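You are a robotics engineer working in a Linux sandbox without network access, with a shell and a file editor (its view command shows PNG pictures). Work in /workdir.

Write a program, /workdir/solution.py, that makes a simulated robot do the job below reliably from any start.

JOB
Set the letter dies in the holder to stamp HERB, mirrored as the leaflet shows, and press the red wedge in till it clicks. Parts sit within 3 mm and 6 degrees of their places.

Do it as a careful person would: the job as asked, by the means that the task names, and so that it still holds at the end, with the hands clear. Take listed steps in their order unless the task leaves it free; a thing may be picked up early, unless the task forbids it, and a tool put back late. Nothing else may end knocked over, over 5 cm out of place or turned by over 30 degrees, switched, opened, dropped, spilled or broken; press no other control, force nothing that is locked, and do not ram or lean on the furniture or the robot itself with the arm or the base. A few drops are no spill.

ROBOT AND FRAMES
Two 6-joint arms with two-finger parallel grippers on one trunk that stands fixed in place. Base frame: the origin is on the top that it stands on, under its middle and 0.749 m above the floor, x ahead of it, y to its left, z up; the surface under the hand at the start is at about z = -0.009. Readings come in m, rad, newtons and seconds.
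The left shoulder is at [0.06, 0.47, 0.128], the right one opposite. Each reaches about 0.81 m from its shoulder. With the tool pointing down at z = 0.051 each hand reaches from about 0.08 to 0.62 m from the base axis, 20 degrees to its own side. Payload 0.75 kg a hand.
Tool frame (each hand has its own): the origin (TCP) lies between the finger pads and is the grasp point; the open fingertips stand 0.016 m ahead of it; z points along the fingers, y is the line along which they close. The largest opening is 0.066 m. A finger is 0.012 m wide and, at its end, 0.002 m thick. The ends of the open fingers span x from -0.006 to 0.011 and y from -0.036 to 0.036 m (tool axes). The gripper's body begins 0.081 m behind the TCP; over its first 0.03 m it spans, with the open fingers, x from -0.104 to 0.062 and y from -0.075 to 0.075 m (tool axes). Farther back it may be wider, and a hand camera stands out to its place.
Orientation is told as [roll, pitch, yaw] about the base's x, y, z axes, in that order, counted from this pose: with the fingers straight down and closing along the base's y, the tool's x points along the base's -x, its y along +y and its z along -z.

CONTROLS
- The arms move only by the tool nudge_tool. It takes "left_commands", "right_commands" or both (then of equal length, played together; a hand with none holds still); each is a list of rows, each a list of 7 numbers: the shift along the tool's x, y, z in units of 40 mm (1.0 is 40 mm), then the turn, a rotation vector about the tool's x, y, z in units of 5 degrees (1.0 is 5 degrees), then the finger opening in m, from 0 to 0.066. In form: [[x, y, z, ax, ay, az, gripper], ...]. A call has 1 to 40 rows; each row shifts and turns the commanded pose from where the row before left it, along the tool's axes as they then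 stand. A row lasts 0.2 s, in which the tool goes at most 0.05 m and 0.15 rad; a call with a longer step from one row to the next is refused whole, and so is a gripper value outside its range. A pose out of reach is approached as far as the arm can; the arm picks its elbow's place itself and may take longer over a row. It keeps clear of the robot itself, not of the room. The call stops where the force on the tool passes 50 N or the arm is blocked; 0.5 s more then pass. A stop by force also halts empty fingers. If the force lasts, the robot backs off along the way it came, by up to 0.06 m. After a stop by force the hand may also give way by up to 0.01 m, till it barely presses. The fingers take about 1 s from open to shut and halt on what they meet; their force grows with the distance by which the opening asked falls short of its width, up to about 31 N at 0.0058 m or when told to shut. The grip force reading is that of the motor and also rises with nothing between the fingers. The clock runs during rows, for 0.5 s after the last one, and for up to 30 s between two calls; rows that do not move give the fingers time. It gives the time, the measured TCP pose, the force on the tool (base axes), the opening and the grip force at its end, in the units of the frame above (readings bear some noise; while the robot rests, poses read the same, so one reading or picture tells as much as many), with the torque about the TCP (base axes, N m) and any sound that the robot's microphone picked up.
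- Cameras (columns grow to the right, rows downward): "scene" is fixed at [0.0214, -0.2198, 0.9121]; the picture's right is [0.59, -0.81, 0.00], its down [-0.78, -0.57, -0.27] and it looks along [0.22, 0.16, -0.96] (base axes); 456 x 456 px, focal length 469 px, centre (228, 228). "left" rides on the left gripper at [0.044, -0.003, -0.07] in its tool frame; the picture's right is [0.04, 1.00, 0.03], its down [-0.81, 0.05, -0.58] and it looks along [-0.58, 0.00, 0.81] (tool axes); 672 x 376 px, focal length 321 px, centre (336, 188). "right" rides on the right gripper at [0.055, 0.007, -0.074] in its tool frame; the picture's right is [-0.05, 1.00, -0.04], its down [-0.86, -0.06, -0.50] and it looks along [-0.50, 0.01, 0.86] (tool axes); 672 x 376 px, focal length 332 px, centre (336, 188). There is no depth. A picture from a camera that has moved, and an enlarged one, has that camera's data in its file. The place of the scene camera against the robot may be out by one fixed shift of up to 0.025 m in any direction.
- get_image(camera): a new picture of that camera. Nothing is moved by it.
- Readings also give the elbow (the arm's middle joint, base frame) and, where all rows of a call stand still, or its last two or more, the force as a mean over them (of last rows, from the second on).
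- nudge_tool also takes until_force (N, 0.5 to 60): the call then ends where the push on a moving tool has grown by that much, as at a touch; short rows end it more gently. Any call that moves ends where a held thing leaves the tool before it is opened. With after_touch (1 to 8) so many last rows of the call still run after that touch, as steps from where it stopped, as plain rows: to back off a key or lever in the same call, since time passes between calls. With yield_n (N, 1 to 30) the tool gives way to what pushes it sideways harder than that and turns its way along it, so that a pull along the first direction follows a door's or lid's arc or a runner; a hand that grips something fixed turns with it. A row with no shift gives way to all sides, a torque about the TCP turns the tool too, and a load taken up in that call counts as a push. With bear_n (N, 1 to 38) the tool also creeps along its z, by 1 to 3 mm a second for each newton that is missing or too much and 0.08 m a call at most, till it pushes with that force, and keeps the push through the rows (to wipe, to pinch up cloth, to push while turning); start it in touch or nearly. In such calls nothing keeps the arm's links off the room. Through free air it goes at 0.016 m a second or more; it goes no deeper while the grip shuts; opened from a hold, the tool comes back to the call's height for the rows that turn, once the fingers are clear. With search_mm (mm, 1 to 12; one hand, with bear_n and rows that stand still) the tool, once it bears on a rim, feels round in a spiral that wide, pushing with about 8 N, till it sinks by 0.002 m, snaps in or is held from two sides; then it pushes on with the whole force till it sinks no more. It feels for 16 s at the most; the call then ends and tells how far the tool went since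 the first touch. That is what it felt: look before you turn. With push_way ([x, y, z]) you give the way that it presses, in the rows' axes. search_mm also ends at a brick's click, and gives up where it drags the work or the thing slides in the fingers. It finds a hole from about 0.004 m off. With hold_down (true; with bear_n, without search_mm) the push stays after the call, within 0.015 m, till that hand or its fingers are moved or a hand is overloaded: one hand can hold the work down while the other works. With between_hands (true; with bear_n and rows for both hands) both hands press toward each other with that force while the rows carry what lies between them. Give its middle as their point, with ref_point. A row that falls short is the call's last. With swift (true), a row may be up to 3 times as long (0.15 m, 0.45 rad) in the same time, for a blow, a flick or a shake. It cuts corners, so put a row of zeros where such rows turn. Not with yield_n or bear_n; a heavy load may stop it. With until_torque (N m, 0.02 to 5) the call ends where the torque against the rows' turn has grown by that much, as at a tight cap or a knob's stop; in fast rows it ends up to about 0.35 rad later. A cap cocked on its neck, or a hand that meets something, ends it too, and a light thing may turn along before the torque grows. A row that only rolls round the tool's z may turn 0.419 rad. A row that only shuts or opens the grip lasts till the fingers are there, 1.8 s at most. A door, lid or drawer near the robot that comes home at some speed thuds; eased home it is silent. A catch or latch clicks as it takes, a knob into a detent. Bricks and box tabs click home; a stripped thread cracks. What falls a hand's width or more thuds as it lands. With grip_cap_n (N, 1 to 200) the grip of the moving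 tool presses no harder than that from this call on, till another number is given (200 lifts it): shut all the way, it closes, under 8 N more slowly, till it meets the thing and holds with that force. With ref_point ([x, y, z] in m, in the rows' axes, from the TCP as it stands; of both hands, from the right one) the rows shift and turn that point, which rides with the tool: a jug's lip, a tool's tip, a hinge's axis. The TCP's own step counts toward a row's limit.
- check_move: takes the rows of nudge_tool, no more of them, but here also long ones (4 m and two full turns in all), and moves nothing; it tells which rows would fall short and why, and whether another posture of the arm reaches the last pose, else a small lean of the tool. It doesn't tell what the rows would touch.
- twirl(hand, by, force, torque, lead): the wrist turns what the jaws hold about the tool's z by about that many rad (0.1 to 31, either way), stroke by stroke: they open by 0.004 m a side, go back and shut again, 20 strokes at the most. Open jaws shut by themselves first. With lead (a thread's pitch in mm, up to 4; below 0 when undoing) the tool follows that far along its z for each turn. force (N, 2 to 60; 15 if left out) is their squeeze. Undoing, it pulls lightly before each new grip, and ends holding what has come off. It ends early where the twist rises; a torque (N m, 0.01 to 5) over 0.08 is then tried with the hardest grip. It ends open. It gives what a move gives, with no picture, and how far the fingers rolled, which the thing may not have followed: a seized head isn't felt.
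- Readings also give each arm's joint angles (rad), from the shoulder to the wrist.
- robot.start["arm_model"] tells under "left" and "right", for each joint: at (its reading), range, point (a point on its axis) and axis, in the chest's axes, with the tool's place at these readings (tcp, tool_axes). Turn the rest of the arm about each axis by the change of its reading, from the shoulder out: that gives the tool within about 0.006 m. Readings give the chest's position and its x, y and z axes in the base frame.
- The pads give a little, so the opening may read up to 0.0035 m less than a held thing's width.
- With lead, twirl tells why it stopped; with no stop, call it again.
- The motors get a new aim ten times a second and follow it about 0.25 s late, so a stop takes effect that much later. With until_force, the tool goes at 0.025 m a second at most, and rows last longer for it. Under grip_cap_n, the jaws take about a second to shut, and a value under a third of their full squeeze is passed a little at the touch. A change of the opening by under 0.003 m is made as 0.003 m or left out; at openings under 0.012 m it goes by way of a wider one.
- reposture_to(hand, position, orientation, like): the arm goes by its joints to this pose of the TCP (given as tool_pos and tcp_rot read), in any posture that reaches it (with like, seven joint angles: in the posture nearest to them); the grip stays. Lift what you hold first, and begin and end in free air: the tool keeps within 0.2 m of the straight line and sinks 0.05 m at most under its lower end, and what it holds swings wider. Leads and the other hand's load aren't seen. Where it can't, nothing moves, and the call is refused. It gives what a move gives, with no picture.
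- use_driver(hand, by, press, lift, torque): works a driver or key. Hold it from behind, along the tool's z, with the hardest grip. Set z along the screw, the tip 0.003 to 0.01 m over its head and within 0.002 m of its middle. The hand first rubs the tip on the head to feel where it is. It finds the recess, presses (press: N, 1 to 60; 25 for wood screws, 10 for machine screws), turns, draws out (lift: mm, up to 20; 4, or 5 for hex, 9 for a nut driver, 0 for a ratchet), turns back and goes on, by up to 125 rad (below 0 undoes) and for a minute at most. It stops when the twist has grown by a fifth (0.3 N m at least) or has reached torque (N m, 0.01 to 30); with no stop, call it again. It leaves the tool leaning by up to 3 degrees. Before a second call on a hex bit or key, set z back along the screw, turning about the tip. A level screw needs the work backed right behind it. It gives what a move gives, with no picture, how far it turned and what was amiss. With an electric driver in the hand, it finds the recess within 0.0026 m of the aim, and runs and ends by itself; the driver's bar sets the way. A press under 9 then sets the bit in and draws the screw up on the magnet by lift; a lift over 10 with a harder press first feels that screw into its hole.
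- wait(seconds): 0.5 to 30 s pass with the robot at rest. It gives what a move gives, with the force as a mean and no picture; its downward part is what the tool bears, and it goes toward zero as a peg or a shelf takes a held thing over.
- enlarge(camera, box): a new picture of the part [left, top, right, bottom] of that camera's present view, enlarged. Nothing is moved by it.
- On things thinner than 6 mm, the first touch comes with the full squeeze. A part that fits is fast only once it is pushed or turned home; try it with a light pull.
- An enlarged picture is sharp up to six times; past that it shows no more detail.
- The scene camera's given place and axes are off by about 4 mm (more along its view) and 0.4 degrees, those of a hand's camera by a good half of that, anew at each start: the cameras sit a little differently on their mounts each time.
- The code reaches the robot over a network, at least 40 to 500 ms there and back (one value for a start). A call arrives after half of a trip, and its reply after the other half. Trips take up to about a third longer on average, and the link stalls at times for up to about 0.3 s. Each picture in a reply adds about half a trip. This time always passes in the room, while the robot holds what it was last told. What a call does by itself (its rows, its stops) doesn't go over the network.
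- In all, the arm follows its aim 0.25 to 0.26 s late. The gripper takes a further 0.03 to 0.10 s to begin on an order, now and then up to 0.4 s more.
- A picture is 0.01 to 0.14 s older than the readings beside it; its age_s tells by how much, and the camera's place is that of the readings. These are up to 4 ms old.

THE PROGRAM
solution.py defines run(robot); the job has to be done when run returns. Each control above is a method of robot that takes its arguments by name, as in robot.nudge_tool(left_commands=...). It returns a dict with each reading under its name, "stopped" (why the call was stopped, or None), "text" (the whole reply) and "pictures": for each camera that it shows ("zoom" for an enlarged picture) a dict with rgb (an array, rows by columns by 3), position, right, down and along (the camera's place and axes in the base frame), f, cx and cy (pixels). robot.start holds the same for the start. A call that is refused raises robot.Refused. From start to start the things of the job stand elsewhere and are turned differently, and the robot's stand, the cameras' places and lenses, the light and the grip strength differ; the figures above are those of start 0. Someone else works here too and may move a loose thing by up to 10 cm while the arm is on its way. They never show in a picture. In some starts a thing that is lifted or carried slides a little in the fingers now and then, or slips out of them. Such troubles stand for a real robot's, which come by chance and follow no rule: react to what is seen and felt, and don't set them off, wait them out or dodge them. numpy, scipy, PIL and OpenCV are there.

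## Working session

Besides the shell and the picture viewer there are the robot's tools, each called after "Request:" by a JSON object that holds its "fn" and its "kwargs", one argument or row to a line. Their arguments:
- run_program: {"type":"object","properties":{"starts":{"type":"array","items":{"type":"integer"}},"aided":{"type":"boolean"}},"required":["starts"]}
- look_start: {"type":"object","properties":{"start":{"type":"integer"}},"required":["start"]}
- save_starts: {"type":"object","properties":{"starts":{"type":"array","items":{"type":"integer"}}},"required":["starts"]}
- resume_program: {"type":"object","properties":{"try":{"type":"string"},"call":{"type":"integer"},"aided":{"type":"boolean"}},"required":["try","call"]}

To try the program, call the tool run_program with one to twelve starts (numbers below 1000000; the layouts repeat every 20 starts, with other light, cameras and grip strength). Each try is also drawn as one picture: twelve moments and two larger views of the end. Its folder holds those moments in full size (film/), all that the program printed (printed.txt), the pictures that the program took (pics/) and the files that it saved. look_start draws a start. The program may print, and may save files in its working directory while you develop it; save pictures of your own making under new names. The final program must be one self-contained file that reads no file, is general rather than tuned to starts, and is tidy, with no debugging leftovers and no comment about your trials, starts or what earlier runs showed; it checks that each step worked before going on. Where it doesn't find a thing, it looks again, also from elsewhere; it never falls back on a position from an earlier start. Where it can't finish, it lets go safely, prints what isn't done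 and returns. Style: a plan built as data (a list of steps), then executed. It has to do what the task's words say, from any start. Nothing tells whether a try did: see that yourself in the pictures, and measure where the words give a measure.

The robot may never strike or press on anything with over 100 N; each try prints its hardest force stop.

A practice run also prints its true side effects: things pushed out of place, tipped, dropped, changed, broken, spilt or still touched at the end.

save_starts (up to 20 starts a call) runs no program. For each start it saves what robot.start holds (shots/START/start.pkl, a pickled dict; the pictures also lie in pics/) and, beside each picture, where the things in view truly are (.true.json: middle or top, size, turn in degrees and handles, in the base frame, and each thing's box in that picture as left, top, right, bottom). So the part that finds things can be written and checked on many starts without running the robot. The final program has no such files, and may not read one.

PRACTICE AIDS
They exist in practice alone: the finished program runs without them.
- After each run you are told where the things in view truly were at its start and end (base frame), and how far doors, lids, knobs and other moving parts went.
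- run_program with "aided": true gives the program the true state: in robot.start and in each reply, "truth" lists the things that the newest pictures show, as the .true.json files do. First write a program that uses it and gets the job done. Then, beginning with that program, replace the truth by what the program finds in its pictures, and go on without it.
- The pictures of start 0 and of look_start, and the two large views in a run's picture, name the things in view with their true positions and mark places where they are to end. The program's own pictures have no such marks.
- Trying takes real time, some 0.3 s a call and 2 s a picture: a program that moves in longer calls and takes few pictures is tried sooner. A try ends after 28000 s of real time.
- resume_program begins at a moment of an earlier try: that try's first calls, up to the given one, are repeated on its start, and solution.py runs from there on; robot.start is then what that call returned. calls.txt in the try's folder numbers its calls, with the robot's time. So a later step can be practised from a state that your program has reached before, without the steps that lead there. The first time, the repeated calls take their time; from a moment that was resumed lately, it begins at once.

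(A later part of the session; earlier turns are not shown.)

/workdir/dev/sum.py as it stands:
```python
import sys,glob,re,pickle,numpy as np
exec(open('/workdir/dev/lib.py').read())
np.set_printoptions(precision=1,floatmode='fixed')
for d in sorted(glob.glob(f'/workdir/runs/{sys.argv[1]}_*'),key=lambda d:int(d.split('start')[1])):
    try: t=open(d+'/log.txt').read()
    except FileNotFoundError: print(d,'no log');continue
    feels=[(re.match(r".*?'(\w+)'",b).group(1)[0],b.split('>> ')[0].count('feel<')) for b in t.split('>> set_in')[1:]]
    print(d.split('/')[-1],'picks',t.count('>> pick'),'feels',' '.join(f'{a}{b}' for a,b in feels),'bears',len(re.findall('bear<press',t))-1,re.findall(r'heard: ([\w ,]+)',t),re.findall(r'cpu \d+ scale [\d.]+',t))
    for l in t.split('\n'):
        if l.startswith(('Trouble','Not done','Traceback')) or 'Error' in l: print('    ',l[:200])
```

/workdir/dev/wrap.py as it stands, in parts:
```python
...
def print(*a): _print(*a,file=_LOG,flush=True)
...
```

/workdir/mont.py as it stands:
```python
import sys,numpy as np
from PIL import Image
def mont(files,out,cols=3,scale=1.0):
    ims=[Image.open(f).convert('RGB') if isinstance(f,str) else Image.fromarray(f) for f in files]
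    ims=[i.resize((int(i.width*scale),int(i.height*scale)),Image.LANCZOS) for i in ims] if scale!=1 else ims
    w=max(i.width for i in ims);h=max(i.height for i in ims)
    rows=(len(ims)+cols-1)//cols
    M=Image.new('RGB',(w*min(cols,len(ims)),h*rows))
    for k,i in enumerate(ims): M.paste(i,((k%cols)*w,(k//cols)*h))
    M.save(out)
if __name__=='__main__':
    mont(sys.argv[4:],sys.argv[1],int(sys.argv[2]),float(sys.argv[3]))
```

Request:
{"fn": "run_program", "kwargs": {
  "starts": [110,111,112,113,114,115,116,117,118,119,120,121]
}}

```text
start 110: the program ran to its end; ended at 2592 s after 969 calls; force stops 0; side effects: none; picture: runs/028_start110/film.png
truly, at the start (base frame, m): letter b die middle [0.318, 0.019, 0.004], turned -172.0 degrees; letter r die middle [0.353, -0.127, 0.004], turned -52.0 degrees; letter h die middle [0.219, -0.197, 0.004], turned -99.0 degrees; locking wedge middle [0.309, -0.244, -0.003], turned -32.0 degrees; die holder middle [0.262, -0.084, 0.003], turned -111.0 degrees; letter a die middle [0.229, 0.185, 0.003], turned -90.0 degrees; leaflet middle [0.562, -0.024, 0.117], turned -88.0 degrees; letter s die middle [0.29, 0.21, 0.003], turned 121.0 degrees; letter l die middle [0.164, -0.314, 0.005], turned -101.0 degrees; herb soap bar middle [0.407, 0.23, 0.007], turned -92.0 degrees
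truly, at the end (base frame, m): letter b die middle [0.318, 0.019, 0.004], turned -172.0 degrees; letter r die middle [0.353, -0.127, 0.004], turned -52.0 degrees; letter e die middle [0.122, -0.036, 0.004], turned -15.0 degrees; letter h die middle [0.219, -0.197, 0.004], turned -99.0 degrees; locking wedge middle [0.309, -0.244, -0.003], turned -32.0 degrees; letter l die middle [0.164, -0.314, 0.005], turned -101.0 degrees; letter s die middle [0.29, 0.21, 0.003], turned 121.0 degrees; herb soap bar middle [0.407, 0.23, 0.007], turned -92.0 degrees; letter a die middle [0.229, 0.185, 0.003], turned -90.0 degrees; die holder middle [0.262, -0.084, 0.003], turned -111.0 degrees

start 111: the program ran to its end; ended at 991 s after 461 calls; force stops 0; side effects: none; picture: runs/028_start111/film.png
truly, at the start (base frame, m): letter b die middle [0.138, 0.155, 0.007], turned -179.0 degrees; letter r die middle [0.283, -0.342, 0.007], turned 78.0 degrees; letter e die middle [0.198, -0.115, 0.007], turned -102.0 degrees; letter h die middle [0.103, 0.05, 0.007], turned -124.0 degrees; locking wedge middle [0.191, -0.002, 0.0], turned 17.0 degrees; leaflet middle [0.482, -0.124, 0.13], turned -89.0 degrees; letter l die middle [0.317, -0.226, 0.008], turned -61.0 degrees; die holder middle [0.281, -0.026, 0.006], turned -102.0 degrees; letter s die middle [0.272, 0.253, 0.008], turned 83.0 degrees; letter a die middle [0.168, 0.236, 0.007], turned -124.0 degrees; herb soap bar middle [0.439, 0.322, 0.011], turned -25.0 degrees
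truly, at the end (base frame, m): letter b die middle [0.288, 0.007, 0.022], turned -103.0 degrees; letter r die middle [0.258, -0.152, 0.002], turned -30.0 degrees; letter e die middle [0.216, -0.124, 0.007], turned -98.0 degrees; letter h die middle [0.103, 0.05, 0.007], turned -124.0 degrees; locking wedge middle [0.191, -0.002, 0.0], turned 17.0 degrees; letter l die middle [0.317, -0.226, 0.008], turned -61.0 degrees; letter a die middle [0.168, 0.236, 0.007], turned -124.0 degrees; leaflet middle [0.482, -0.124, 0.13], turned -89.0 degrees

start 112: the program ran to its end; ended at 441 s after 249 calls; force stops 0; side effects: none; picture: runs/028_start112/film.png
truly, at the start (base frame, m): letter b die middle [0.118, 0.007, 0.01], turned 145.0 degrees; letter r die middle [0.272, 0.015, 0.01], turned 93.0 degrees; letter e die middle [0.15, -0.132, 0.01], turned 94.0 degrees; letter h die middle [0.409, -0.027, 0.01], turned 116.0 degrees; locking wedge middle [0.45, -0.086, 0.004], turned -49.0 degrees; letter a die middle [0.298, 0.129, 0.01], turned -68.0 degrees; letter s die middle [0.375, 0.149, 0.011], turned 128.0 degrees; die holder middle [0.333, -0.095, 0.01], turned -87.0 degrees; letter l die middle [0.35, -0.338, 0.012], turned -45.0 degrees; herb soap bar middle [0.434, 0.309, 0.014], turned -26.0 degrees; leaflet middle [0.638, -0.129, 0.129], turned -72.0 degrees
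truly, at the end (base frame, m): letter b die middle [0.332, -0.061, 0.025], turned -87.0 degrees; letter r die middle [0.333, -0.079, 0.025], turned -87.0 degrees; letter e die middle [0.334, -0.095, 0.025], turned -87.0 degrees; letter h die middle [0.335, -0.112, 0.025], turned 93.0 degrees; locking wedge middle [0.336, -0.13, 0.024], turned -87.0 degrees; letter l die middle [0.35, -0.338, 0.012], turned -45.0 degrees; letter a die middle [0.298, 0.129, 0.01], turned -68.0 degrees; die holder middle [0.334, -0.095, 0.01], turned -87.0 degrees

start 113: the program ran to its end; ended at 351 s after 204 calls; force stops 0; side effects: none; picture: runs/028_start113/film.png
truly, at the start (base frame, m): letter b die middle [0.1, 0.106, 0.005], turned -166.0 degrees; letter r die middle [0.333, 0.083, 0.005], turned -70.0 degrees; letter e die middle [0.427, -0.082, 0.005], turned -95.0 degrees; letter h die middle [0.37, -0.183, 0.005], turned -92.0 degrees; locking wedge middle [0.129, -0.13, -0.002], turned 135.0 degrees; letter a die middle [0.289, 0.128, 0.006], turned -96.0 degrees; letter s die middle [0.388, 0.172, 0.005], turned 116.0 degrees; die holder middle [0.317, -0.067, 0.005], turned -127.0 degrees; letter l die middle [0.254, -0.293, 0.005], turned -82.0 degrees; herb soap bar middle [0.465, 0.298, 0.009], turned -67.0 degrees; leaflet middle [0.638, -0.112, 0.116], turned -98.0 degrees
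truly, at the end (base frame, m): letter b die middle [0.336, -0.041, 0.019], turned -126.0 degrees; letter r die middle [0.326, -0.055, 0.019], turned -126.0 degrees; letter e die middle [0.316, -0.068, 0.019], turned -126.0 degrees; letter h die middle [0.306, -0.081, 0.019], turned -126.0 degrees; locking wedge middle [0.296, -0.096, 0.018], turned -126.0 degrees; letter l die middle [0.254, -0.293, 0.005], turned -82.0 degrees; herb soap bar middle [0.465, 0.298, 0.009], turned -67.0 degrees; letter s die middle [0.388, 0.172, 0.005], turned 116.0 degrees; letter a die middle [0.289, 0.128, 0.006], turned -96.0 degrees

start 114: the program ran to its end; ended at 392 s after 224 calls; force stops 0; side effects: none; picture: runs/028_start114/film.png
truly, at the start (base frame, m): letter b die middle [0.091, -0.062, 0.01], turned 1.0 degrees; letter r die middle [0.304, -0.213, 0.01], turned -147.0 degrees; letter e die middle [0.143, 0.157, 0.01], turned 112.0 degrees; letter h die middle [0.17, 0.038, 0.01], turned 172.0 degrees; locking wedge middle [0.358, -0.285, 0.004], turned 44.0 degrees; leaflet middle [0.525, -0.065, 0.137], turned -95.0 degrees; die holder middle [0.279, -0.074, 0.01], turned -58.0 degrees; letter a die middle [0.167, 0.228, 0.012], turned -76.0 degrees; letter l die middle [0.198, -0.191, 0.011], turned -142.0 degrees; herb soap bar middle [0.469, 0.31, 0.014], turned -106.0 degrees
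truly, at the end (base frame, m): letter b die middle [0.262, -0.046, 0.025], turned -59.0 degrees; letter r die middle [0.271, -0.06, 0.025], turned -59.0 degrees; letter e die middle [0.28, -0.074, 0.025], turned -59.0 degrees; letter h die middle [0.289, -0.089, 0.025], turned 121.0 degrees; locking wedge middle [0.298, -0.104, 0.023], turned -58.0 degrees; herb soap bar middle [0.469, 0.31, 0.014], turned -106.0 degrees; letter s die middle [0.276, 0.216, 0.011], turned 143.0 degrees; letter a die middle [0.167, 0.228, 0.012], turned -76.0 degrees; letter l die middle [0.198, -0.191, 0.011], turned -142.0 degrees

start 115: the program ran to its end; ended at 373 s after 203 calls; force stops 0; side effects: none; picture: runs/028_start115/film.png
truly, at the start (base frame, m): letter b die middle [0.255, 0.086, 0.005], turned 139.0 degrees; letter r die middle [0.298, -0.074, 0.005], turned -150.0 degrees; letter e die middle [0.178, -0.188, 0.005], turned 111.0 degrees; letter h die middle [0.327, -0.009, 0.005], turned -20.0 degrees; locking wedge middle [0.093, -0.26, -0.002], turned 5.0 degrees; leaflet middle [0.493, -0.052, 0.122], turned -102.0 degrees; letter s die middle [0.367, 0.157, 0.005], turned 22.0 degrees; die holder middle [0.212, -0.048, 0.005], turned -98.0 degrees; letter a die middle [0.212, 0.222, 0.006], turned -104.0 degrees; letter l die middle [0.199, -0.238, 0.007], turned -68.0 degrees; herb soap bar middle [0.51, 0.235, 0.009], turned -120.0 degrees
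truly, at the end (base frame, m): letter b die middle [0.218, -0.009, 0.019], turned -98.0 degrees; letter r die middle [0.216, -0.026, 0.019], turned -98.0 degrees; letter e die middle [0.214, -0.042, 0.019], turned -98.0 degrees; letter h die middle [0.212, -0.058, 0.019], turned -98.0 degrees; locking wedge middle [0.21, -0.075, 0.018], turned -96.0 degrees; letter l die middle [0.199, -0.238, 0.007], turned -68.0 degrees; letter a die middle [0.212, 0.222, 0.006], turned -104.0 degrees; letter s die middle [0.367, 0.157, 0.005], turned 22.0 degrees; herb soap bar middle [0.51, 0.235, 0.009], turned -120.0 degrees

start 116: the program ran to its end; ended at 402 s after 205 calls; force stops 0; side effects: none; picture: runs/028_start116/film.png
truly, at the start (base frame, m): letter b die middle [0.448, -0.117, 0.01], turned -43.0 degrees; letter r die middle [0.142, -0.117, 0.01], turned 127.0 degrees; letter e die middle [0.263, -0.231, 0.01], turned -4.0 degrees; letter h die middle [0.344, -0.073, 0.01], turned -66.0 degrees; locking wedge middle [0.423, -0.257, 0.003], turned -170.0 degrees; die holder middle [0.272, -0.068, 0.009], turned -99.0 degrees; letter a die middle [0.295, 0.104, 0.01], turned -143.0 degrees; letter s die middle [0.404, 0.131, 0.011], turned 67.0 degrees; letter l die middle [0.229, -0.305, 0.01], turned -60.0 degrees; leaflet middle [0.585, -0.168, 0.132], turned -97.0 degrees; herb soap bar middle [0.531, 0.279, 0.014], turned -99.0 degrees
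truly, at the end (base frame, m): letter b die middle [0.278, -0.035, 0.025], turned -99.0 degrees; letter r die middle [0.275, -0.052, 0.025], turned -99.0 degrees; letter e die middle [0.272, -0.069, 0.025], turned -99.0 degrees; letter h die middle [0.269, -0.086, 0.025], turned -99.0 degrees; locking wedge middle [0.267, -0.104, 0.023], turned -99.0 degrees; letter l die middle [0.229, -0.305, 0.01], turned -60.0 degrees; herb soap bar middle [0.531, 0.279, 0.014], turned -99.0 degrees; letter s die middle [0.404, 0.131, 0.011], turned 67.0 degrees; letter a die middle [0.295, 0.104, 0.01], turned -143.0 degrees; leaflet middle [0.585, -0.168, 0.132], turned -97.0 degrees

start 117: the program ran to its end; ended at 466 s after 233 calls; force stops 0; side effects: none; picture: runs/028_start117/film.png
truly, at the start (base frame, m): letter b die middle [0.355, 0.027, 0.006], turned 3.0 degrees; letter r die middle [0.094, 0.217, 0.006], turned 172.0 degrees; letter e die middle [0.409, 0.17, 0.006], turned 21.0 degrees; letter h die middle [0.171, 0.039, 0.006], turned 0.0 degrees; locking wedge middle [0.328, -0.091, -0.001], turned -119.0 degrees; die holder middle [0.286, 0.027, 0.006], turned -88.0 degrees; leaflet middle [0.568, 0.004, 0.115], turned -89.0 degrees; letter l die middle [0.258, -0.256, 0.006], turned -40.0 degrees; letter s die middle [0.388, 0.239, 0.005], turned 115.0 degrees; herb soap bar middle [0.452, 0.31, 0.011], turned -138.0 degrees; letter a die middle [0.223, 0.313, 0.005], turned -142.0 degrees
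truly, at the end (base frame, m): letter b die middle [0.284, 0.063, 0.022], turned -88.0 degrees; letter r die middle [0.285, 0.044, 0.022], turned -88.0 degrees; letter e die middle [0.286, 0.026, 0.022], turned -88.0 degrees; letter h die middle [0.287, 0.007, 0.022], turned -88.0 degrees; locking wedge middle [0.287, -0.013, 0.021], turned -87.0 degrees; letter a die middle [0.223, 0.313, 0.005], turned -142.0 degrees; letter l die middle [0.258, -0.256, 0.006], turned -40.0 degrees; herb soap bar middle [0.452, 0.31, 0.011], turned -138.0 degrees; letter s die middle [0.388, 0.239, 0.005], turned 115.0 degrees

start 118: the program ran to its end; ended at 404 s after 206 calls; force stops 0; side effects: none; picture: runs/028_start118/film.png
truly, at the start (base frame, m): letter b die middle [0.435, 0.074, 0.008], turned -83.0 degrees; letter r die middle [0.302, -0.127, 0.008], turned -108.0 degrees; letter h die middle [0.33, 0.183, 0.008], turned -111.0 degrees; locking wedge middle [0.416, -0.209, 0.001], turned 18.0 degrees; die holder middle [0.335, 0.053, 0.008], turned -92.0 degrees; letter l die middle [0.352, -0.215, 0.009], turned -56.0 degrees; letter a die middle [0.273, 0.24, 0.009], turned -133.0 degrees; letter s die middle [0.373, 0.316, 0.009], turned 81.0 degrees; leaflet middle [0.607, -0.036, 0.131], turned -84.0 degrees; herb soap bar middle [0.44, 0.436, 0.012], turned -134.0 degrees
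truly, at the end (base frame, m): letter b die middle [0.336, 0.088, 0.024], turned -92.0 degrees; letter r die middle [0.336, 0.07, 0.024], turned -92.0 degrees; letter e die middle [0.335, 0.053, 0.024], turned -92.0 degrees; letter h die middle [0.335, 0.035, 0.024], turned -92.0 degrees; locking wedge middle [0.334, 0.016, 0.022], turned -92.0 degrees; herb soap bar middle [0.44, 0.436, 0.012], turned -134.0 degrees; letter s die middle [0.373, 0.316, 0.009], turned 81.0 degrees; letter a die middle [0.273, 0.24, 0.009], turned -133.0 degrees; letter l die middle [0.352, -0.215, 0.009], turned -56.0 degrees

start 119: the program ran to its end; ended at 634 s after 325 calls; force stops 0; side effects: none; picture: runs/028_start119/film.png
truly, at the start (base frame, m): letter b die middle [0.41, 0.102, 0.01], turned -136.0 degrees; letter r die middle [0.41, -0.043, 0.01], turned -46.0 degrees; letter e die middle [0.235, 0.124, 0.01], turned 77.0 degrees; letter h die middle [0.163, -0.082, 0.01], turned -164.0 degrees; locking wedge middle [0.386, -0.013, 0.004], turned -127.0 degrees; letter l die middle [0.223, -0.187, 0.011], turned -50.0 degrees; die holder middle [0.281, -0.047, 0.01], turned -84.0 degrees; letter a die middle [0.25, 0.175, 0.011], turned -148.0 degrees; letter s die middle [0.402, 0.196, 0.011], turned 128.0 degrees; leaflet middle [0.596, -0.032, 0.141], turned -102.0 degrees; herb soap bar middle [0.545, 0.295, 0.014], turned -98.0 degrees
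truly, at the end (base frame, m): letter b die middle [0.277, -0.015, 0.024], turned -84.0 degrees; letter r die middle [0.279, -0.031, 0.024], turned -84.0 degrees; letter e die middle [0.281, -0.047, 0.024], turned -84.0 degrees; letter h die middle [0.283, -0.063, 0.024], turned 96.0 degrees; locking wedge middle [0.284, -0.081, 0.023], turned -84.0 degrees; letter l die middle [0.223, -0.187, 0.011], turned -50.0 degrees; letter a die middle [0.25, 0.175, 0.011], turned -148.0 degrees; letter s die middle [0.402, 0.196, 0.011], turned 128.0 degrees; herb soap bar middle [0.545, 0.295, 0.014], turned -98.0 degrees

start 120: the program ran to its end; ended at 414 s after 225 calls; force stops 0; side effects: none; picture: runs/028_start120/film.png
truly, at the start (base frame, m): letter b die middle [0.391, -0.002, 0.004], turned 110.0 degrees; letter r die middle [0.343, -0.083, 0.004], turned -47.0 degrees; letter e die middle [0.17, -0.24, 0.004], turned 66.0 degrees; letter h die middle [0.282, 0.045, 0.004], turned 161.0 degrees; locking wedge middle [0.365, -0.189, -0.002], turned -29.0 degrees; letter s die middle [0.374, 0.114, 0.006], turned 35.0 degrees; die holder middle [0.272, -0.072, 0.004], turned -89.0 degrees; letter a die middle [0.24, 0.08, 0.005], turned -71.0 degrees; letter l die middle [0.278, -0.303, 0.005], turned -108.0 degrees; leaflet middle [0.583, -0.142, 0.13], turned -97.0 degrees; herb soap bar middle [0.468, 0.234, 0.008], turned -91.0 degrees
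truly, at the end (base frame, m): letter b die middle [0.272, -0.039, 0.018], turned -89.0 degrees; letter r die middle [0.272, -0.056, 0.018], turned -89.0 degrees; letter e die middle [0.272, -0.072, 0.018], turned -89.0 degrees; letter h die middle [0.272, -0.089, 0.018], turned -89.0 degrees; locking wedge middle [0.273, -0.107, 0.017], turned 91.0 degrees; letter l die middle [0.278, -0.303, 0.005], turned -108.0 degrees; herb soap bar middle [0.468, 0.234, 0.008], turned -91.0 degrees; letter s die middle [0.374, 0.114, 0.006], turned 35.0 degrees; letter a die middle [0.24, 0.08, 0.005], turned -71.0 degrees

start 121: the program ran to its end; ended at 406 s after 212 calls; force stops 0; side effects: none; picture: runs/028_start121/film.png
truly, at the start (base frame, m): letter b die middle [0.282, 0.154, 0.006], turned -93.0 degrees; letter r die middle [0.459, -0.047, 0.006], turned 162.0 degrees; letter e die middle [0.379, -0.171, 0.006], turned -81.0 degrees; letter h die middle [0.168, 0.001, 0.006], turned -169.0 degrees; locking wedge middle [0.414, 0.085, -0.001], turned -132.0 degrees; letter a die middle [0.339, 0.191, 0.007], turned -56.0 degrees; die holder middle [0.332, -0.02, 0.005], turned -105.0 degrees; letter s die middle [0.373, 0.256, 0.006], turned 117.0 degrees; letter l die middle [0.311, -0.249, 0.006], turned -108.0 degrees; herb soap bar middle [0.454, 0.298, 0.01], turned -106.0 degrees; leaflet middle [0.639, -0.077, 0.128], turned -90.0 degrees
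truly, at the end (base frame, m): letter b die middle [0.341, 0.013, 0.021], turned -105.0 degrees; letter r die middle [0.336, -0.004, 0.021], turned -105.0 degrees; letter e die middle [0.332, -0.02, 0.021], turned -105.0 degrees; letter h die middle [0.328, -0.037, 0.021], turned -105.0 degrees; locking wedge middle [0.323, -0.055, 0.019], turned -104.0 degrees; letter l die middle [0.311, -0.249, 0.006], turned -108.0 degrees; letter s die middle [0.373, 0.256, 0.006], turned 117.0 degrees; herb soap bar middle [0.454, 0.298, 0.01], turned -106.0 degrees; letter a die middle [0.339, 0.191, 0.007], turned -56.0 degrees
```

```bash
cd /workdir && python dev/sum.py 028 | cut -c1-130
```

```text
028_start110 picks 0 feels  bears -1 [] ['cpu 257 scale 0.947']
     Trouble: not found: R, wedge
     Trouble: not found: R, wedge
     Trouble: not found: R, wedge
     Trouble: not found: R, wedge
     Trouble: not found: R, wedge
     Trouble: not found: R, wedge
     Trouble: not found: R, wedge
     Trouble: not found: R
     Trouble: not found: R
     Trouble: not found: R
     Trouble: not found: R
     Trouble: not found: R
     Trouble: not found: R
     Trouble: not found: R
     Not done: survey 
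     Not done: insert B
     Not done: insert R
     Not done: insert E
     Not done: insert H
     Not done: insert wedge
     Not done: press wedge
     Not done: inspect 
028_start111 picks 20 feels B6 R0 bears -1 [] ['cpu 134 scale 0.971']
     Trouble: the left arm stopped: stopped in row 8 (left hand): the held thing left the tool; the commanded pose is now the meas
     Trouble: the right arm stopped: stopped in row 5 (right hand): the held thing left the tool; the commanded pose is now the me
     Trouble: the right arm stopped: stopped in row 6 (right hand): the held thing left the tool; the commanded pose is now the me
     Trouble: R is not where it should be
     Trouble: the right arm stopped: stopped in row 6 (right hand): the held thing left the tool; the commanded pose is now the me
     Trouble: R is not where it should be
     Trouble: R is not where it should be
     Trouble: the left hand is held up
     Trouble: the left hand is held up
     Trouble: the left hand is held up
     Trouble: R is not where it should be
     Trouble: R is not where it should be
     Trouble: R is not where it should be
     Trouble: R is not where it should be
     Not done: insert R
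     Not done: insert E
     Not done: insert H
     Not done: insert wedge
     Not done: press wedge
     Not done: inspect 
028_start112 picks 8 feels B6 R6 E6 H6 w5 bears 4 ['snap'] ['cpu 52 scale 0.961']
     Trouble: B is not where it should be
     Trouble: the right arm stopped: stopped in row 5 (right hand): the held thing left the tool; the commanded pose is now the me
028_start113 picks 6 feels B7 R6 E6 H8 w5 bears 1 ['snap'] ['cpu 25 scale 0.935']
028_start114 picks 8 feels B6 R6 E6 H6 w5 bears 6 ['snap'] ['cpu 33 scale 0.944']
     Trouble: B is not where it should be
028_start115 picks 6 feels B6 R6 E6 H6 w5 bears 5 ['snap'] ['cpu 29 scale 0.938']
028_start116 picks 6 feels B6 R6 E6 H6 w5 bears 4 ['snap'] ['cpu 28 scale 0.971']
028_start117 picks 9 feels B6 R6 E7 H6 w5 bears 2 ['snap'] ['cpu 35 scale 1.054']
     Trouble: E is not where it should be
028_start118 picks 6 feels B6 R6 E6 H6 w5 bears 3 ['snap'] ['cpu 31 scale 1.010']
028_start119 picks 11 feels B0 B6 R6 E7 H6 w5 bears 1 ['snap'] ['cpu 52 scale 0.914']
     Trouble: the left arm stopped: stopped in row 7 (left hand): the held thing left the tool; the commanded pose is now the meas
     Trouble: B is not where it should be
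028_start120 picks 7 feels B6 R6 E9 H6 w5 bears 3 ['snap'] ['cpu 31 scale 0.935']
028_start121 picks 6 feels B6 R6 E6 H6 w5 bears 2 ['snap'] ['cpu 25 scale 0.977']
```

```bash
cd /workdir && sed -n 5,50p runs/028_start110/log.txt | cut -c1-80; python - <<'E'
import pickle,cv2,numpy as np
L=pickle.load(open('/workdir/runs/028_start110/data.pkl','rb'))
g=[(i+1,list(o['pictures'].values())[0]['rgb']) for i,(k,kw,o) in enumerate(L['calls'][:60]) if k=='get_image']
print([i for i,_ in g])
a=cv2.resize(np.uint8(g[1][1]),(752,752));b=np.vstack([np.uint8(g[2][1]),np.uint8(g[4][1])])
cv2.imwrite('/workdir/pics/a.png',np.hstack([a,b])[...,::-1])
E
```

```text
>> scan []
  = identify holder 0.92 [ 239.6 -150.1] up[0.0 0.0 1.0]
  = identify L -0.38 [137.7 352.2] up[0.0 0.0 1.0]
  = identify B 0.91 [308.4 -14.1] up[0.0 0.0 1.0]
  = identify A -0.35 [ 283.0 -103.5] up[0.0 0.0 1.0]
  = identify E 0.94 [116.2 -67.4] up[0.0 0.0 1.0]
  = identify L 0.03 [ 270.2 -127.6] up[0.0 0.0 1.0]
  = identify H 0.93 [ 211.4 -224.2] up[0.0 0.0 1.0]
  = identify B -0.38 [  44.1 -298.0] up[0.0 0.0 1.0]
  = identify L 0.94 [ 158.5 -335.8] up[0.0 0.0 1.0]
  = identify L 0.94 [ 157.6 -336.6] up[0.0 0.0 1.0]
   14 fit s E 0.94 [  3.7  71.4 -55.0  -0.5   0.0  -5.1] 
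   14 fit s L 0.94 [ 75.1 -12.8  80.3  -0.2  -0.1  -1.4] 
   14 fit s H 0.93 [-8.3  1.5 -4.5 -0.0 -0.1  1.0] 
   14 fit s holder 0.92 [3.1 0.0 6.1 0.5 0.2 0.4] 
   14 fit s B 0.91 [-4.2 -6.8 -2.1 -0.1  0.1 -1.8] 
15 r travel<view_from 16 F [-3.3 -5.7 -4.6] w66.0   [ 228.8 -214.2  231.5] 
   16 fit r holder 0.87 [ 6.8  3.3 -6.5 -1.3 -2.5 -0.2] 
   16 fit r B 0.86 [-0.8  0.0  0.5  0.2  0.5 -0.1] 
   16 fit r H 0.90 [-1.4  0.3 -3.8 -0.1  0.8  0.0] 
   16 fit r E 0.88 [-0.7 -0.8  2.4 -0.4  0.1  0.0] 
>> scan []
  = identify A 0.92 [237.9 183.8] up[0.0 0.0 1.0]
  = identify S 0.90 [299.4 208.3] up[0.0 0.0 1.0]
   18 fit r A 0.92 [-15.7   1.4 -11.0   0.5  -0.3  -1.0] 
   18 fit r S 0.90 [10.3 -9.2 -9.4  0.2  0.0  1.1] 
19 r travel<park 15 F [ 2.5  1.4 -0.2] w66.0   [ 276.6 -470.0  206.3] 
20 l travel<view_from 16 F [-2.0  3.0 -2.4] w66.0   [226.1 223.6 229.4] 
   21 fit l holder 0.87 [-10.9  17.3 -11.2   1.8   2.2   2.3] 
   21 fit l B 0.79 [ 0.2  1.1  1.5 -0.0  0.9  0.4] 
   21 fit l A 0.75 [-0.9  0.2 -0.5  0.3 -0.1  0.6] 
   21 fit l S 0.73 [ 1.5 -0.5  1.4  0.3 -0.3  0.8] 
>> scan []
22 l travel<park 15 F [3.4 0.0 2.0] w66.0   [275.5 469.7 206.0] 
23 r travel<view_from 19 F [-1.8 -4.7 -4.9] w66.0   [ 277.8 -122.4  217.6] 
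   24 fit r holder 0.92 [-1.7 -1.9 -0.6 -0.6  0.0 -0.1] 
   24 fit r B 0.86 [-0.1 -0.2  0.1  0.1  0.1 -0.1] 
   24 fit r S 0.72 [ 0.7 -0.4 -0.9  0.0  0.0 -0.0] 
>> scan []
25 r travel<park 19 F [ 3.0 -0.2 -0.5] w66.0   [ 275.7 -468.6  205.6] 
26 l travel<view_from 19 F [-0.5  1.8 -0.8] w66.0   [277.5 126.5 214.1] 
   27 fit l holder 0.89 [-1.0  1.7 -0.4 -0.2 -0.2  0.0] 
   27 fit l B 0.78 [-0.4 -0.7  1.4 -0.2  0.4  0.4] 
   27 fit l E 0.78 [ 0.1 -0.4  0.6 -0.1  0.2 -0.3] 
>> scan []
28 l travel<park 18 F [ 1.7 -0.7 -0.8] w66.0   [276.5 467.3 207.3] 
[3, 4, 16, 21, 24, 27, 30, 33, 36, 39, 43, 49, 55, 59]
```

View /workdir/pics/a.png

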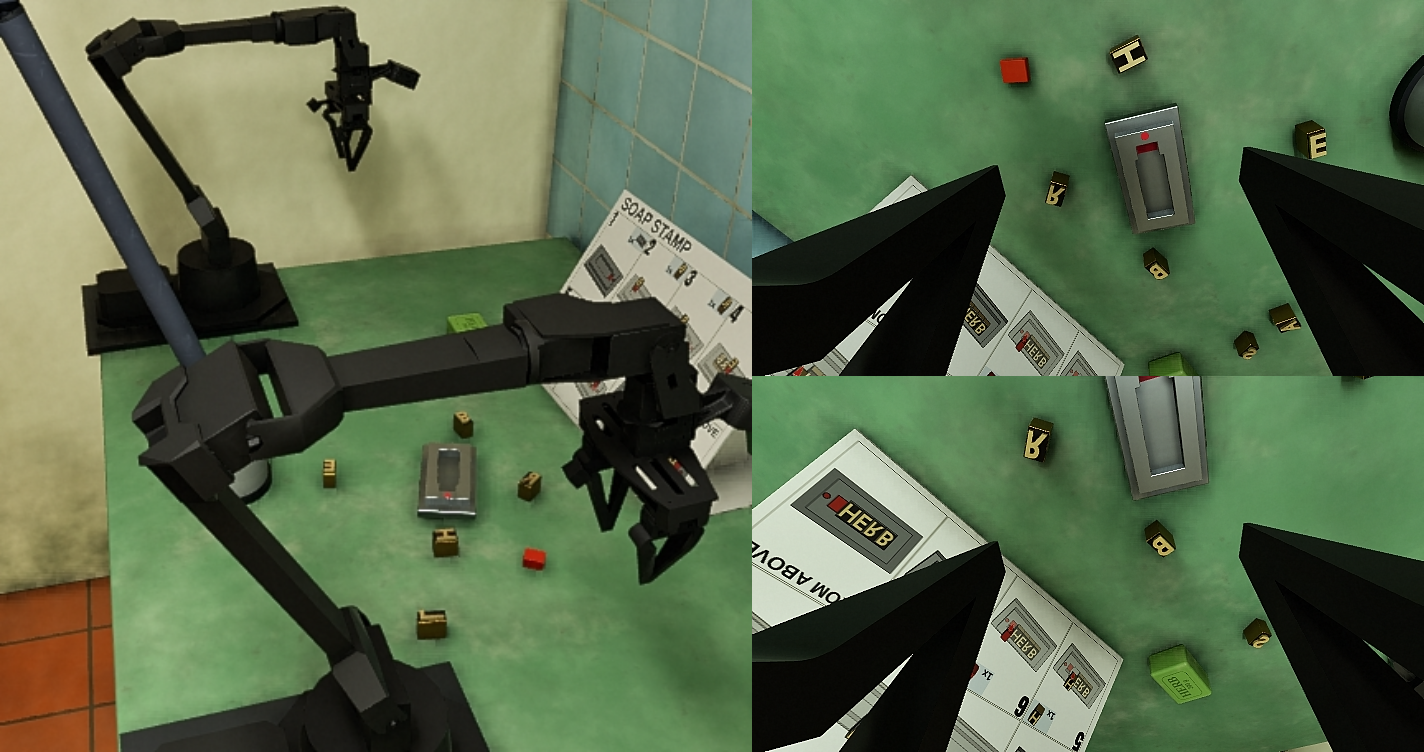

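```bash
cd /workdir && ls && cat mk.sh && wc -l src/* && cat dev/lib.py && cat src/5_space.py
```

```text
dev
final_025.py
mk.sh
mont.py
pics
runs
shots
solution.py
src
src_015
src_020
start0
cd /workdir; if [ "$1" = final ]; then cat src/[1-9]*.py > solution.py; else cat src/[1-9]*.py dev/wrap.py $1 > solution.py; fi; python -c "import ast;ast.parse(open('/workdir/solution.py').read())"; wc -l solution.py
  270 src/1_geometry.py
  177 src/2_view.py
  131 src/3_arm.py
  243 src/4_world.py
  118 src/5_space.py
  116 src/6_planner.py
  243 src/7_body.py
  261 src/8_job.py
   13 src/9_run.py
 1572 total
import sys,json,pickle,glob,time;sys.path.insert(0,'/workdir')
exec(''.join(open(f).read() for f in sorted(glob.glob('/workdir/src/[1-8]*.py'))))
from mont import mont
np.set_printoptions(precision=2,suppress=True,linewidth=200)
class Fake:
    def __init__(s,i): s.start=pickle.load(open(f'/workdir/shots/{i}/start.pkl','rb'))
def world(i=0):
    r=Fake(i);return World({h:Arm(r,h,set()) for h in('left','right')}),r
TN={n:f'letter {n.lower()} die' for n in 'BREHASL'};TN.update(wedge='locking wedge',holder='die holder')
def draw(view,T,samples,k=2,im=None):
    im=cv2.resize(np.uint8(view.rgb),None,fx=k,fy=k,interpolation=cv2.INTER_CUBIC) if im is None else im
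    for p,kind in zip(view.project(T,samples[:,:3]),samples[:,9]):
        cv2.circle(im,tuple(np.int32(np.rint((p+.5)*k-.5))),1,[(0,255,255),(255,0,255),(255,255,255)][int(kind)],-1)
    return im
def truth(i):
    out={}
    for f in glob.glob(f'/workdir/shots/{i%20}/pics/*.true.json'):
        d=json.load(open(f))
        for t in [v for v in d.values() if isinstance(v,list)][0]: out[t['name']]=t
    return out
class Stop(BaseException): pass
class Replay:
    class Refused(Exception): pass
    def __init__(s,run,upto):
        s.L=pickle.load(open(glob.glob('/workdir/runs/'+run)[0]+'/data.pkl','rb'));s.start=s.L['start'];s.n=0;s.upto=upto
    def __getattr__(s,k):
        def f(**kw):
            if s.n>=min(s.upto,len(s.L['calls'])): raise Stop
            kk,kkw,o=s.L['calls'][s.n];s.n+=1
            assert kk==k,(s.n,kk,k)
            return o
        return f
def replay(run,upto):
    """job after `upto` calls (stopped when it asks for the next)"""
    r=Replay(run,upto);job=Job(r)
    try:
        while job.remaining():
            try:
                job.recover()
                while job.remaining(): job.perform(*job.remaining()[0])
            except Trouble as t: print('trouble',r.n,t)
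    except Stop: pass
    return job,r
def pic(job,r,n):
    k,kw,o=r.L['calls'][n-1]
    return job.world.view(kw['camera'],list(o['pictures'].values())[0])
def six(T): return untwist(T)/[1,1,1,DEG,DEG,DEG]
# ---------------------------------------------------------------- free space

def lattice(*axes):
    return np.array(list(itertools.product(*axes)), float)


def gripper_points(opening):
    """Points on the fingers, the gripper's body, its camera and the wrist, in the tool frame."""
    roots = [side * (opening / 2 + y) for side in (1, -1) for y in (0, 14, 28)]
    return np.vstack([
        *[finger_corners(opening, side, back)
          for side in (1, -1) for back in (0, 7, 11, 20, 31, 43, 55)],
        lattice((-28, 0, 28), roots, (-52, -65)),
        lattice((-28, -6, 16, 38), np.linspace(-75, 75, 9), (-80,)),
        lattice((-28, 38), (-75, -50, 50, 75), (-100, -118)),
        lattice((-105, -80, -55), (-25, 0, 25), (-95,)),
        lattice((-105,), (-25, 0, 25), (-118, -140)),
        lattice((48, 72), (-20, 0, 20), (-73, -97, -118)),
        lattice((-35, 35), (-35, 35), (-170, -230))])


def box_distance(points, low, high):
    beyond = np.maximum(low - points, points - high)
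    return norm(np.maximum(beyond, 0), axis=-1) + np.minimum(beyond.max(-1), 0)


class Space:
    """What the hands have to stay clear of."""

    POSTS = [((0, 0), 55, 110), ((-20, 0), 45, 900), ((60, 470), 115, 20), ((60, -470), 115, 20),
             ((60, 470), 80, 200), ((60, -470), 80, 200)]  # the robot's stand: axis, radius, top

    def __init__(self, world):
        self.world = world
        self.leaflet = (X, 420.0)  # the way across its front edge, and that edge's distance
        self.clutter = np.zeros((0, 3))

    def chart(self, view):
        """Find the leaflet's front edge, and the places where the table isn't bare."""
        grid = lattice(range(0, 760, 4), range(-500, 500, 4), [self.world.table()])
        pixels = view.project(inv(self.world.camera(view)), grid).reshape(190, 250, 2)
        redness, bright, edges = (cv2.remap(a, np.float32(pixels), None, cv2.INTER_LINEAR) for a in
                                  (view.redness, view.rgb[..., 0], abs(view.maps[0][PLAIN])))
        table = np.s_[30:90, 60:190]
        paper = (redness > np.median(redness[table]) / 2) & (redness < 0.15)
        paper &= bright > np.median(bright[table])
        paper[:80] = False
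        paper = cv2.morphologyEx(np.uint8(paper), cv2.MORPH_CLOSE, np.ones((3, 3)))
        paper = cv2.morphologyEx(paper, cv2.MORPH_OPEN, np.ones((5, 5)))
        count, labels, stats, _ = cv2.connectedComponentsWithStats(paper)
        if count > 1 and stats[1:, 4].max() > 1000:
            sheet = grid[labels.ravel() == 1 + stats[1:, 4].argmax()]
            ways = np.array([rot(angle * DEG * Z) @ X for angle in range(-30, 31)])
            depths = sheet @ ways.T
            fronts = np.percentile(depths, 1, axis=0)
            best = (depths < fronts + 10).sum(0).argmax()
            self.leaflet = (ways[best], fronts[best] - 4)
        self.clutter = grid[edges.ravel() > 0.72]

    def before_leaflet(self, points):
        way, front = self.leaflet
        return front - points @ way + 0.25 * (points[..., 2] - self.world.table())

    def distance(self, points, ignore=()):
        """How far points are from the leaflet, the robot's stand and the things."""
        world, least = self.world, self.before_leaflet(points) - 6
        for axis, radius, top in self.POSTS:
            aside = norm(points[..., :2] - axis, axis=-1) - radius
            least = np.minimum(least, np.maximum(aside, points[..., 2] - top))
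        low = points[..., 2] < world.table() + 70
        for key in set(world.things) - set(ignore):
            scale = world.scale(key)
            local = apply(inv(world.pose(key)), points[low])
            gaps = [box_distance(local, *box * scale) for box in SHAPES[key].boxes]
            least[low] = np.min([least[low], *gaps], axis=0)
        return least

    def clearance(self, poses, opening, ignore=()):
        """For tool poses, the hand's least gap to anything, less a margin that grows upward."""
        local = gripper_points(opening)
        points = apply_each(poses, local)
        gaps = np.minimum(self.distance(points, ignore), points[..., 2] - self.world.table())
        return (gaps - 0.05 * norm(local - TIP, axis=1)).min(1)

    def explain_clutter(self, view):
        """Drop the clutter that is only a known thing, as this view saw it."""
        eye, world = self.world.camera(view)[:3, 3], self.world
        for key in world.things:
            M = scaled(inv(world.pose(key)), 1 / world.scale())
            points = apply(M, self.clutter / world.scale())
            hidden = SHAPES[key].hides(apply(M, eye / world.scale()), points, 22)
            self.clutter = self.clutter[~hidden]

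    def crowding(self, points, radius):
        tree = KDTree(self.clutter[:, :2])
        return tree.query_ball_point(points[..., :2], radius, return_length=True)

    def over_clutter(self, poses):
        """Whether the hand's body comes down near something unknown."""
        local = gripper_points(0)
        points = apply_each(poses, local[local[:, 2] < -60])
        low = points[..., 2] < self.world.table() + 55
        low[low] = self.crowding(points[low], 25) > 20
        return low.any(1)

    def bare_spots(self, name):
        """A few roomy places on the table, spread out between the arms."""
        spots = lattice(range(120, 420, 15), range(-300, 301, 15), [self.world.table() + 12])
        room = self.distance(spots, [name])
        worth = np.minimum(room, 55) - 0.3 * self.crowding(spots, 45) - 0.02 * abs(spots[:, 1])
        worth[room < 35] -= 100
        chosen = []
        for spot in spots[np.argsort(-worth)] * (1, 1, 0):
            if all(norm(spot - other) > 60 for other in chosen):
                chosen.append(spot)
        return chosen[:10]
```

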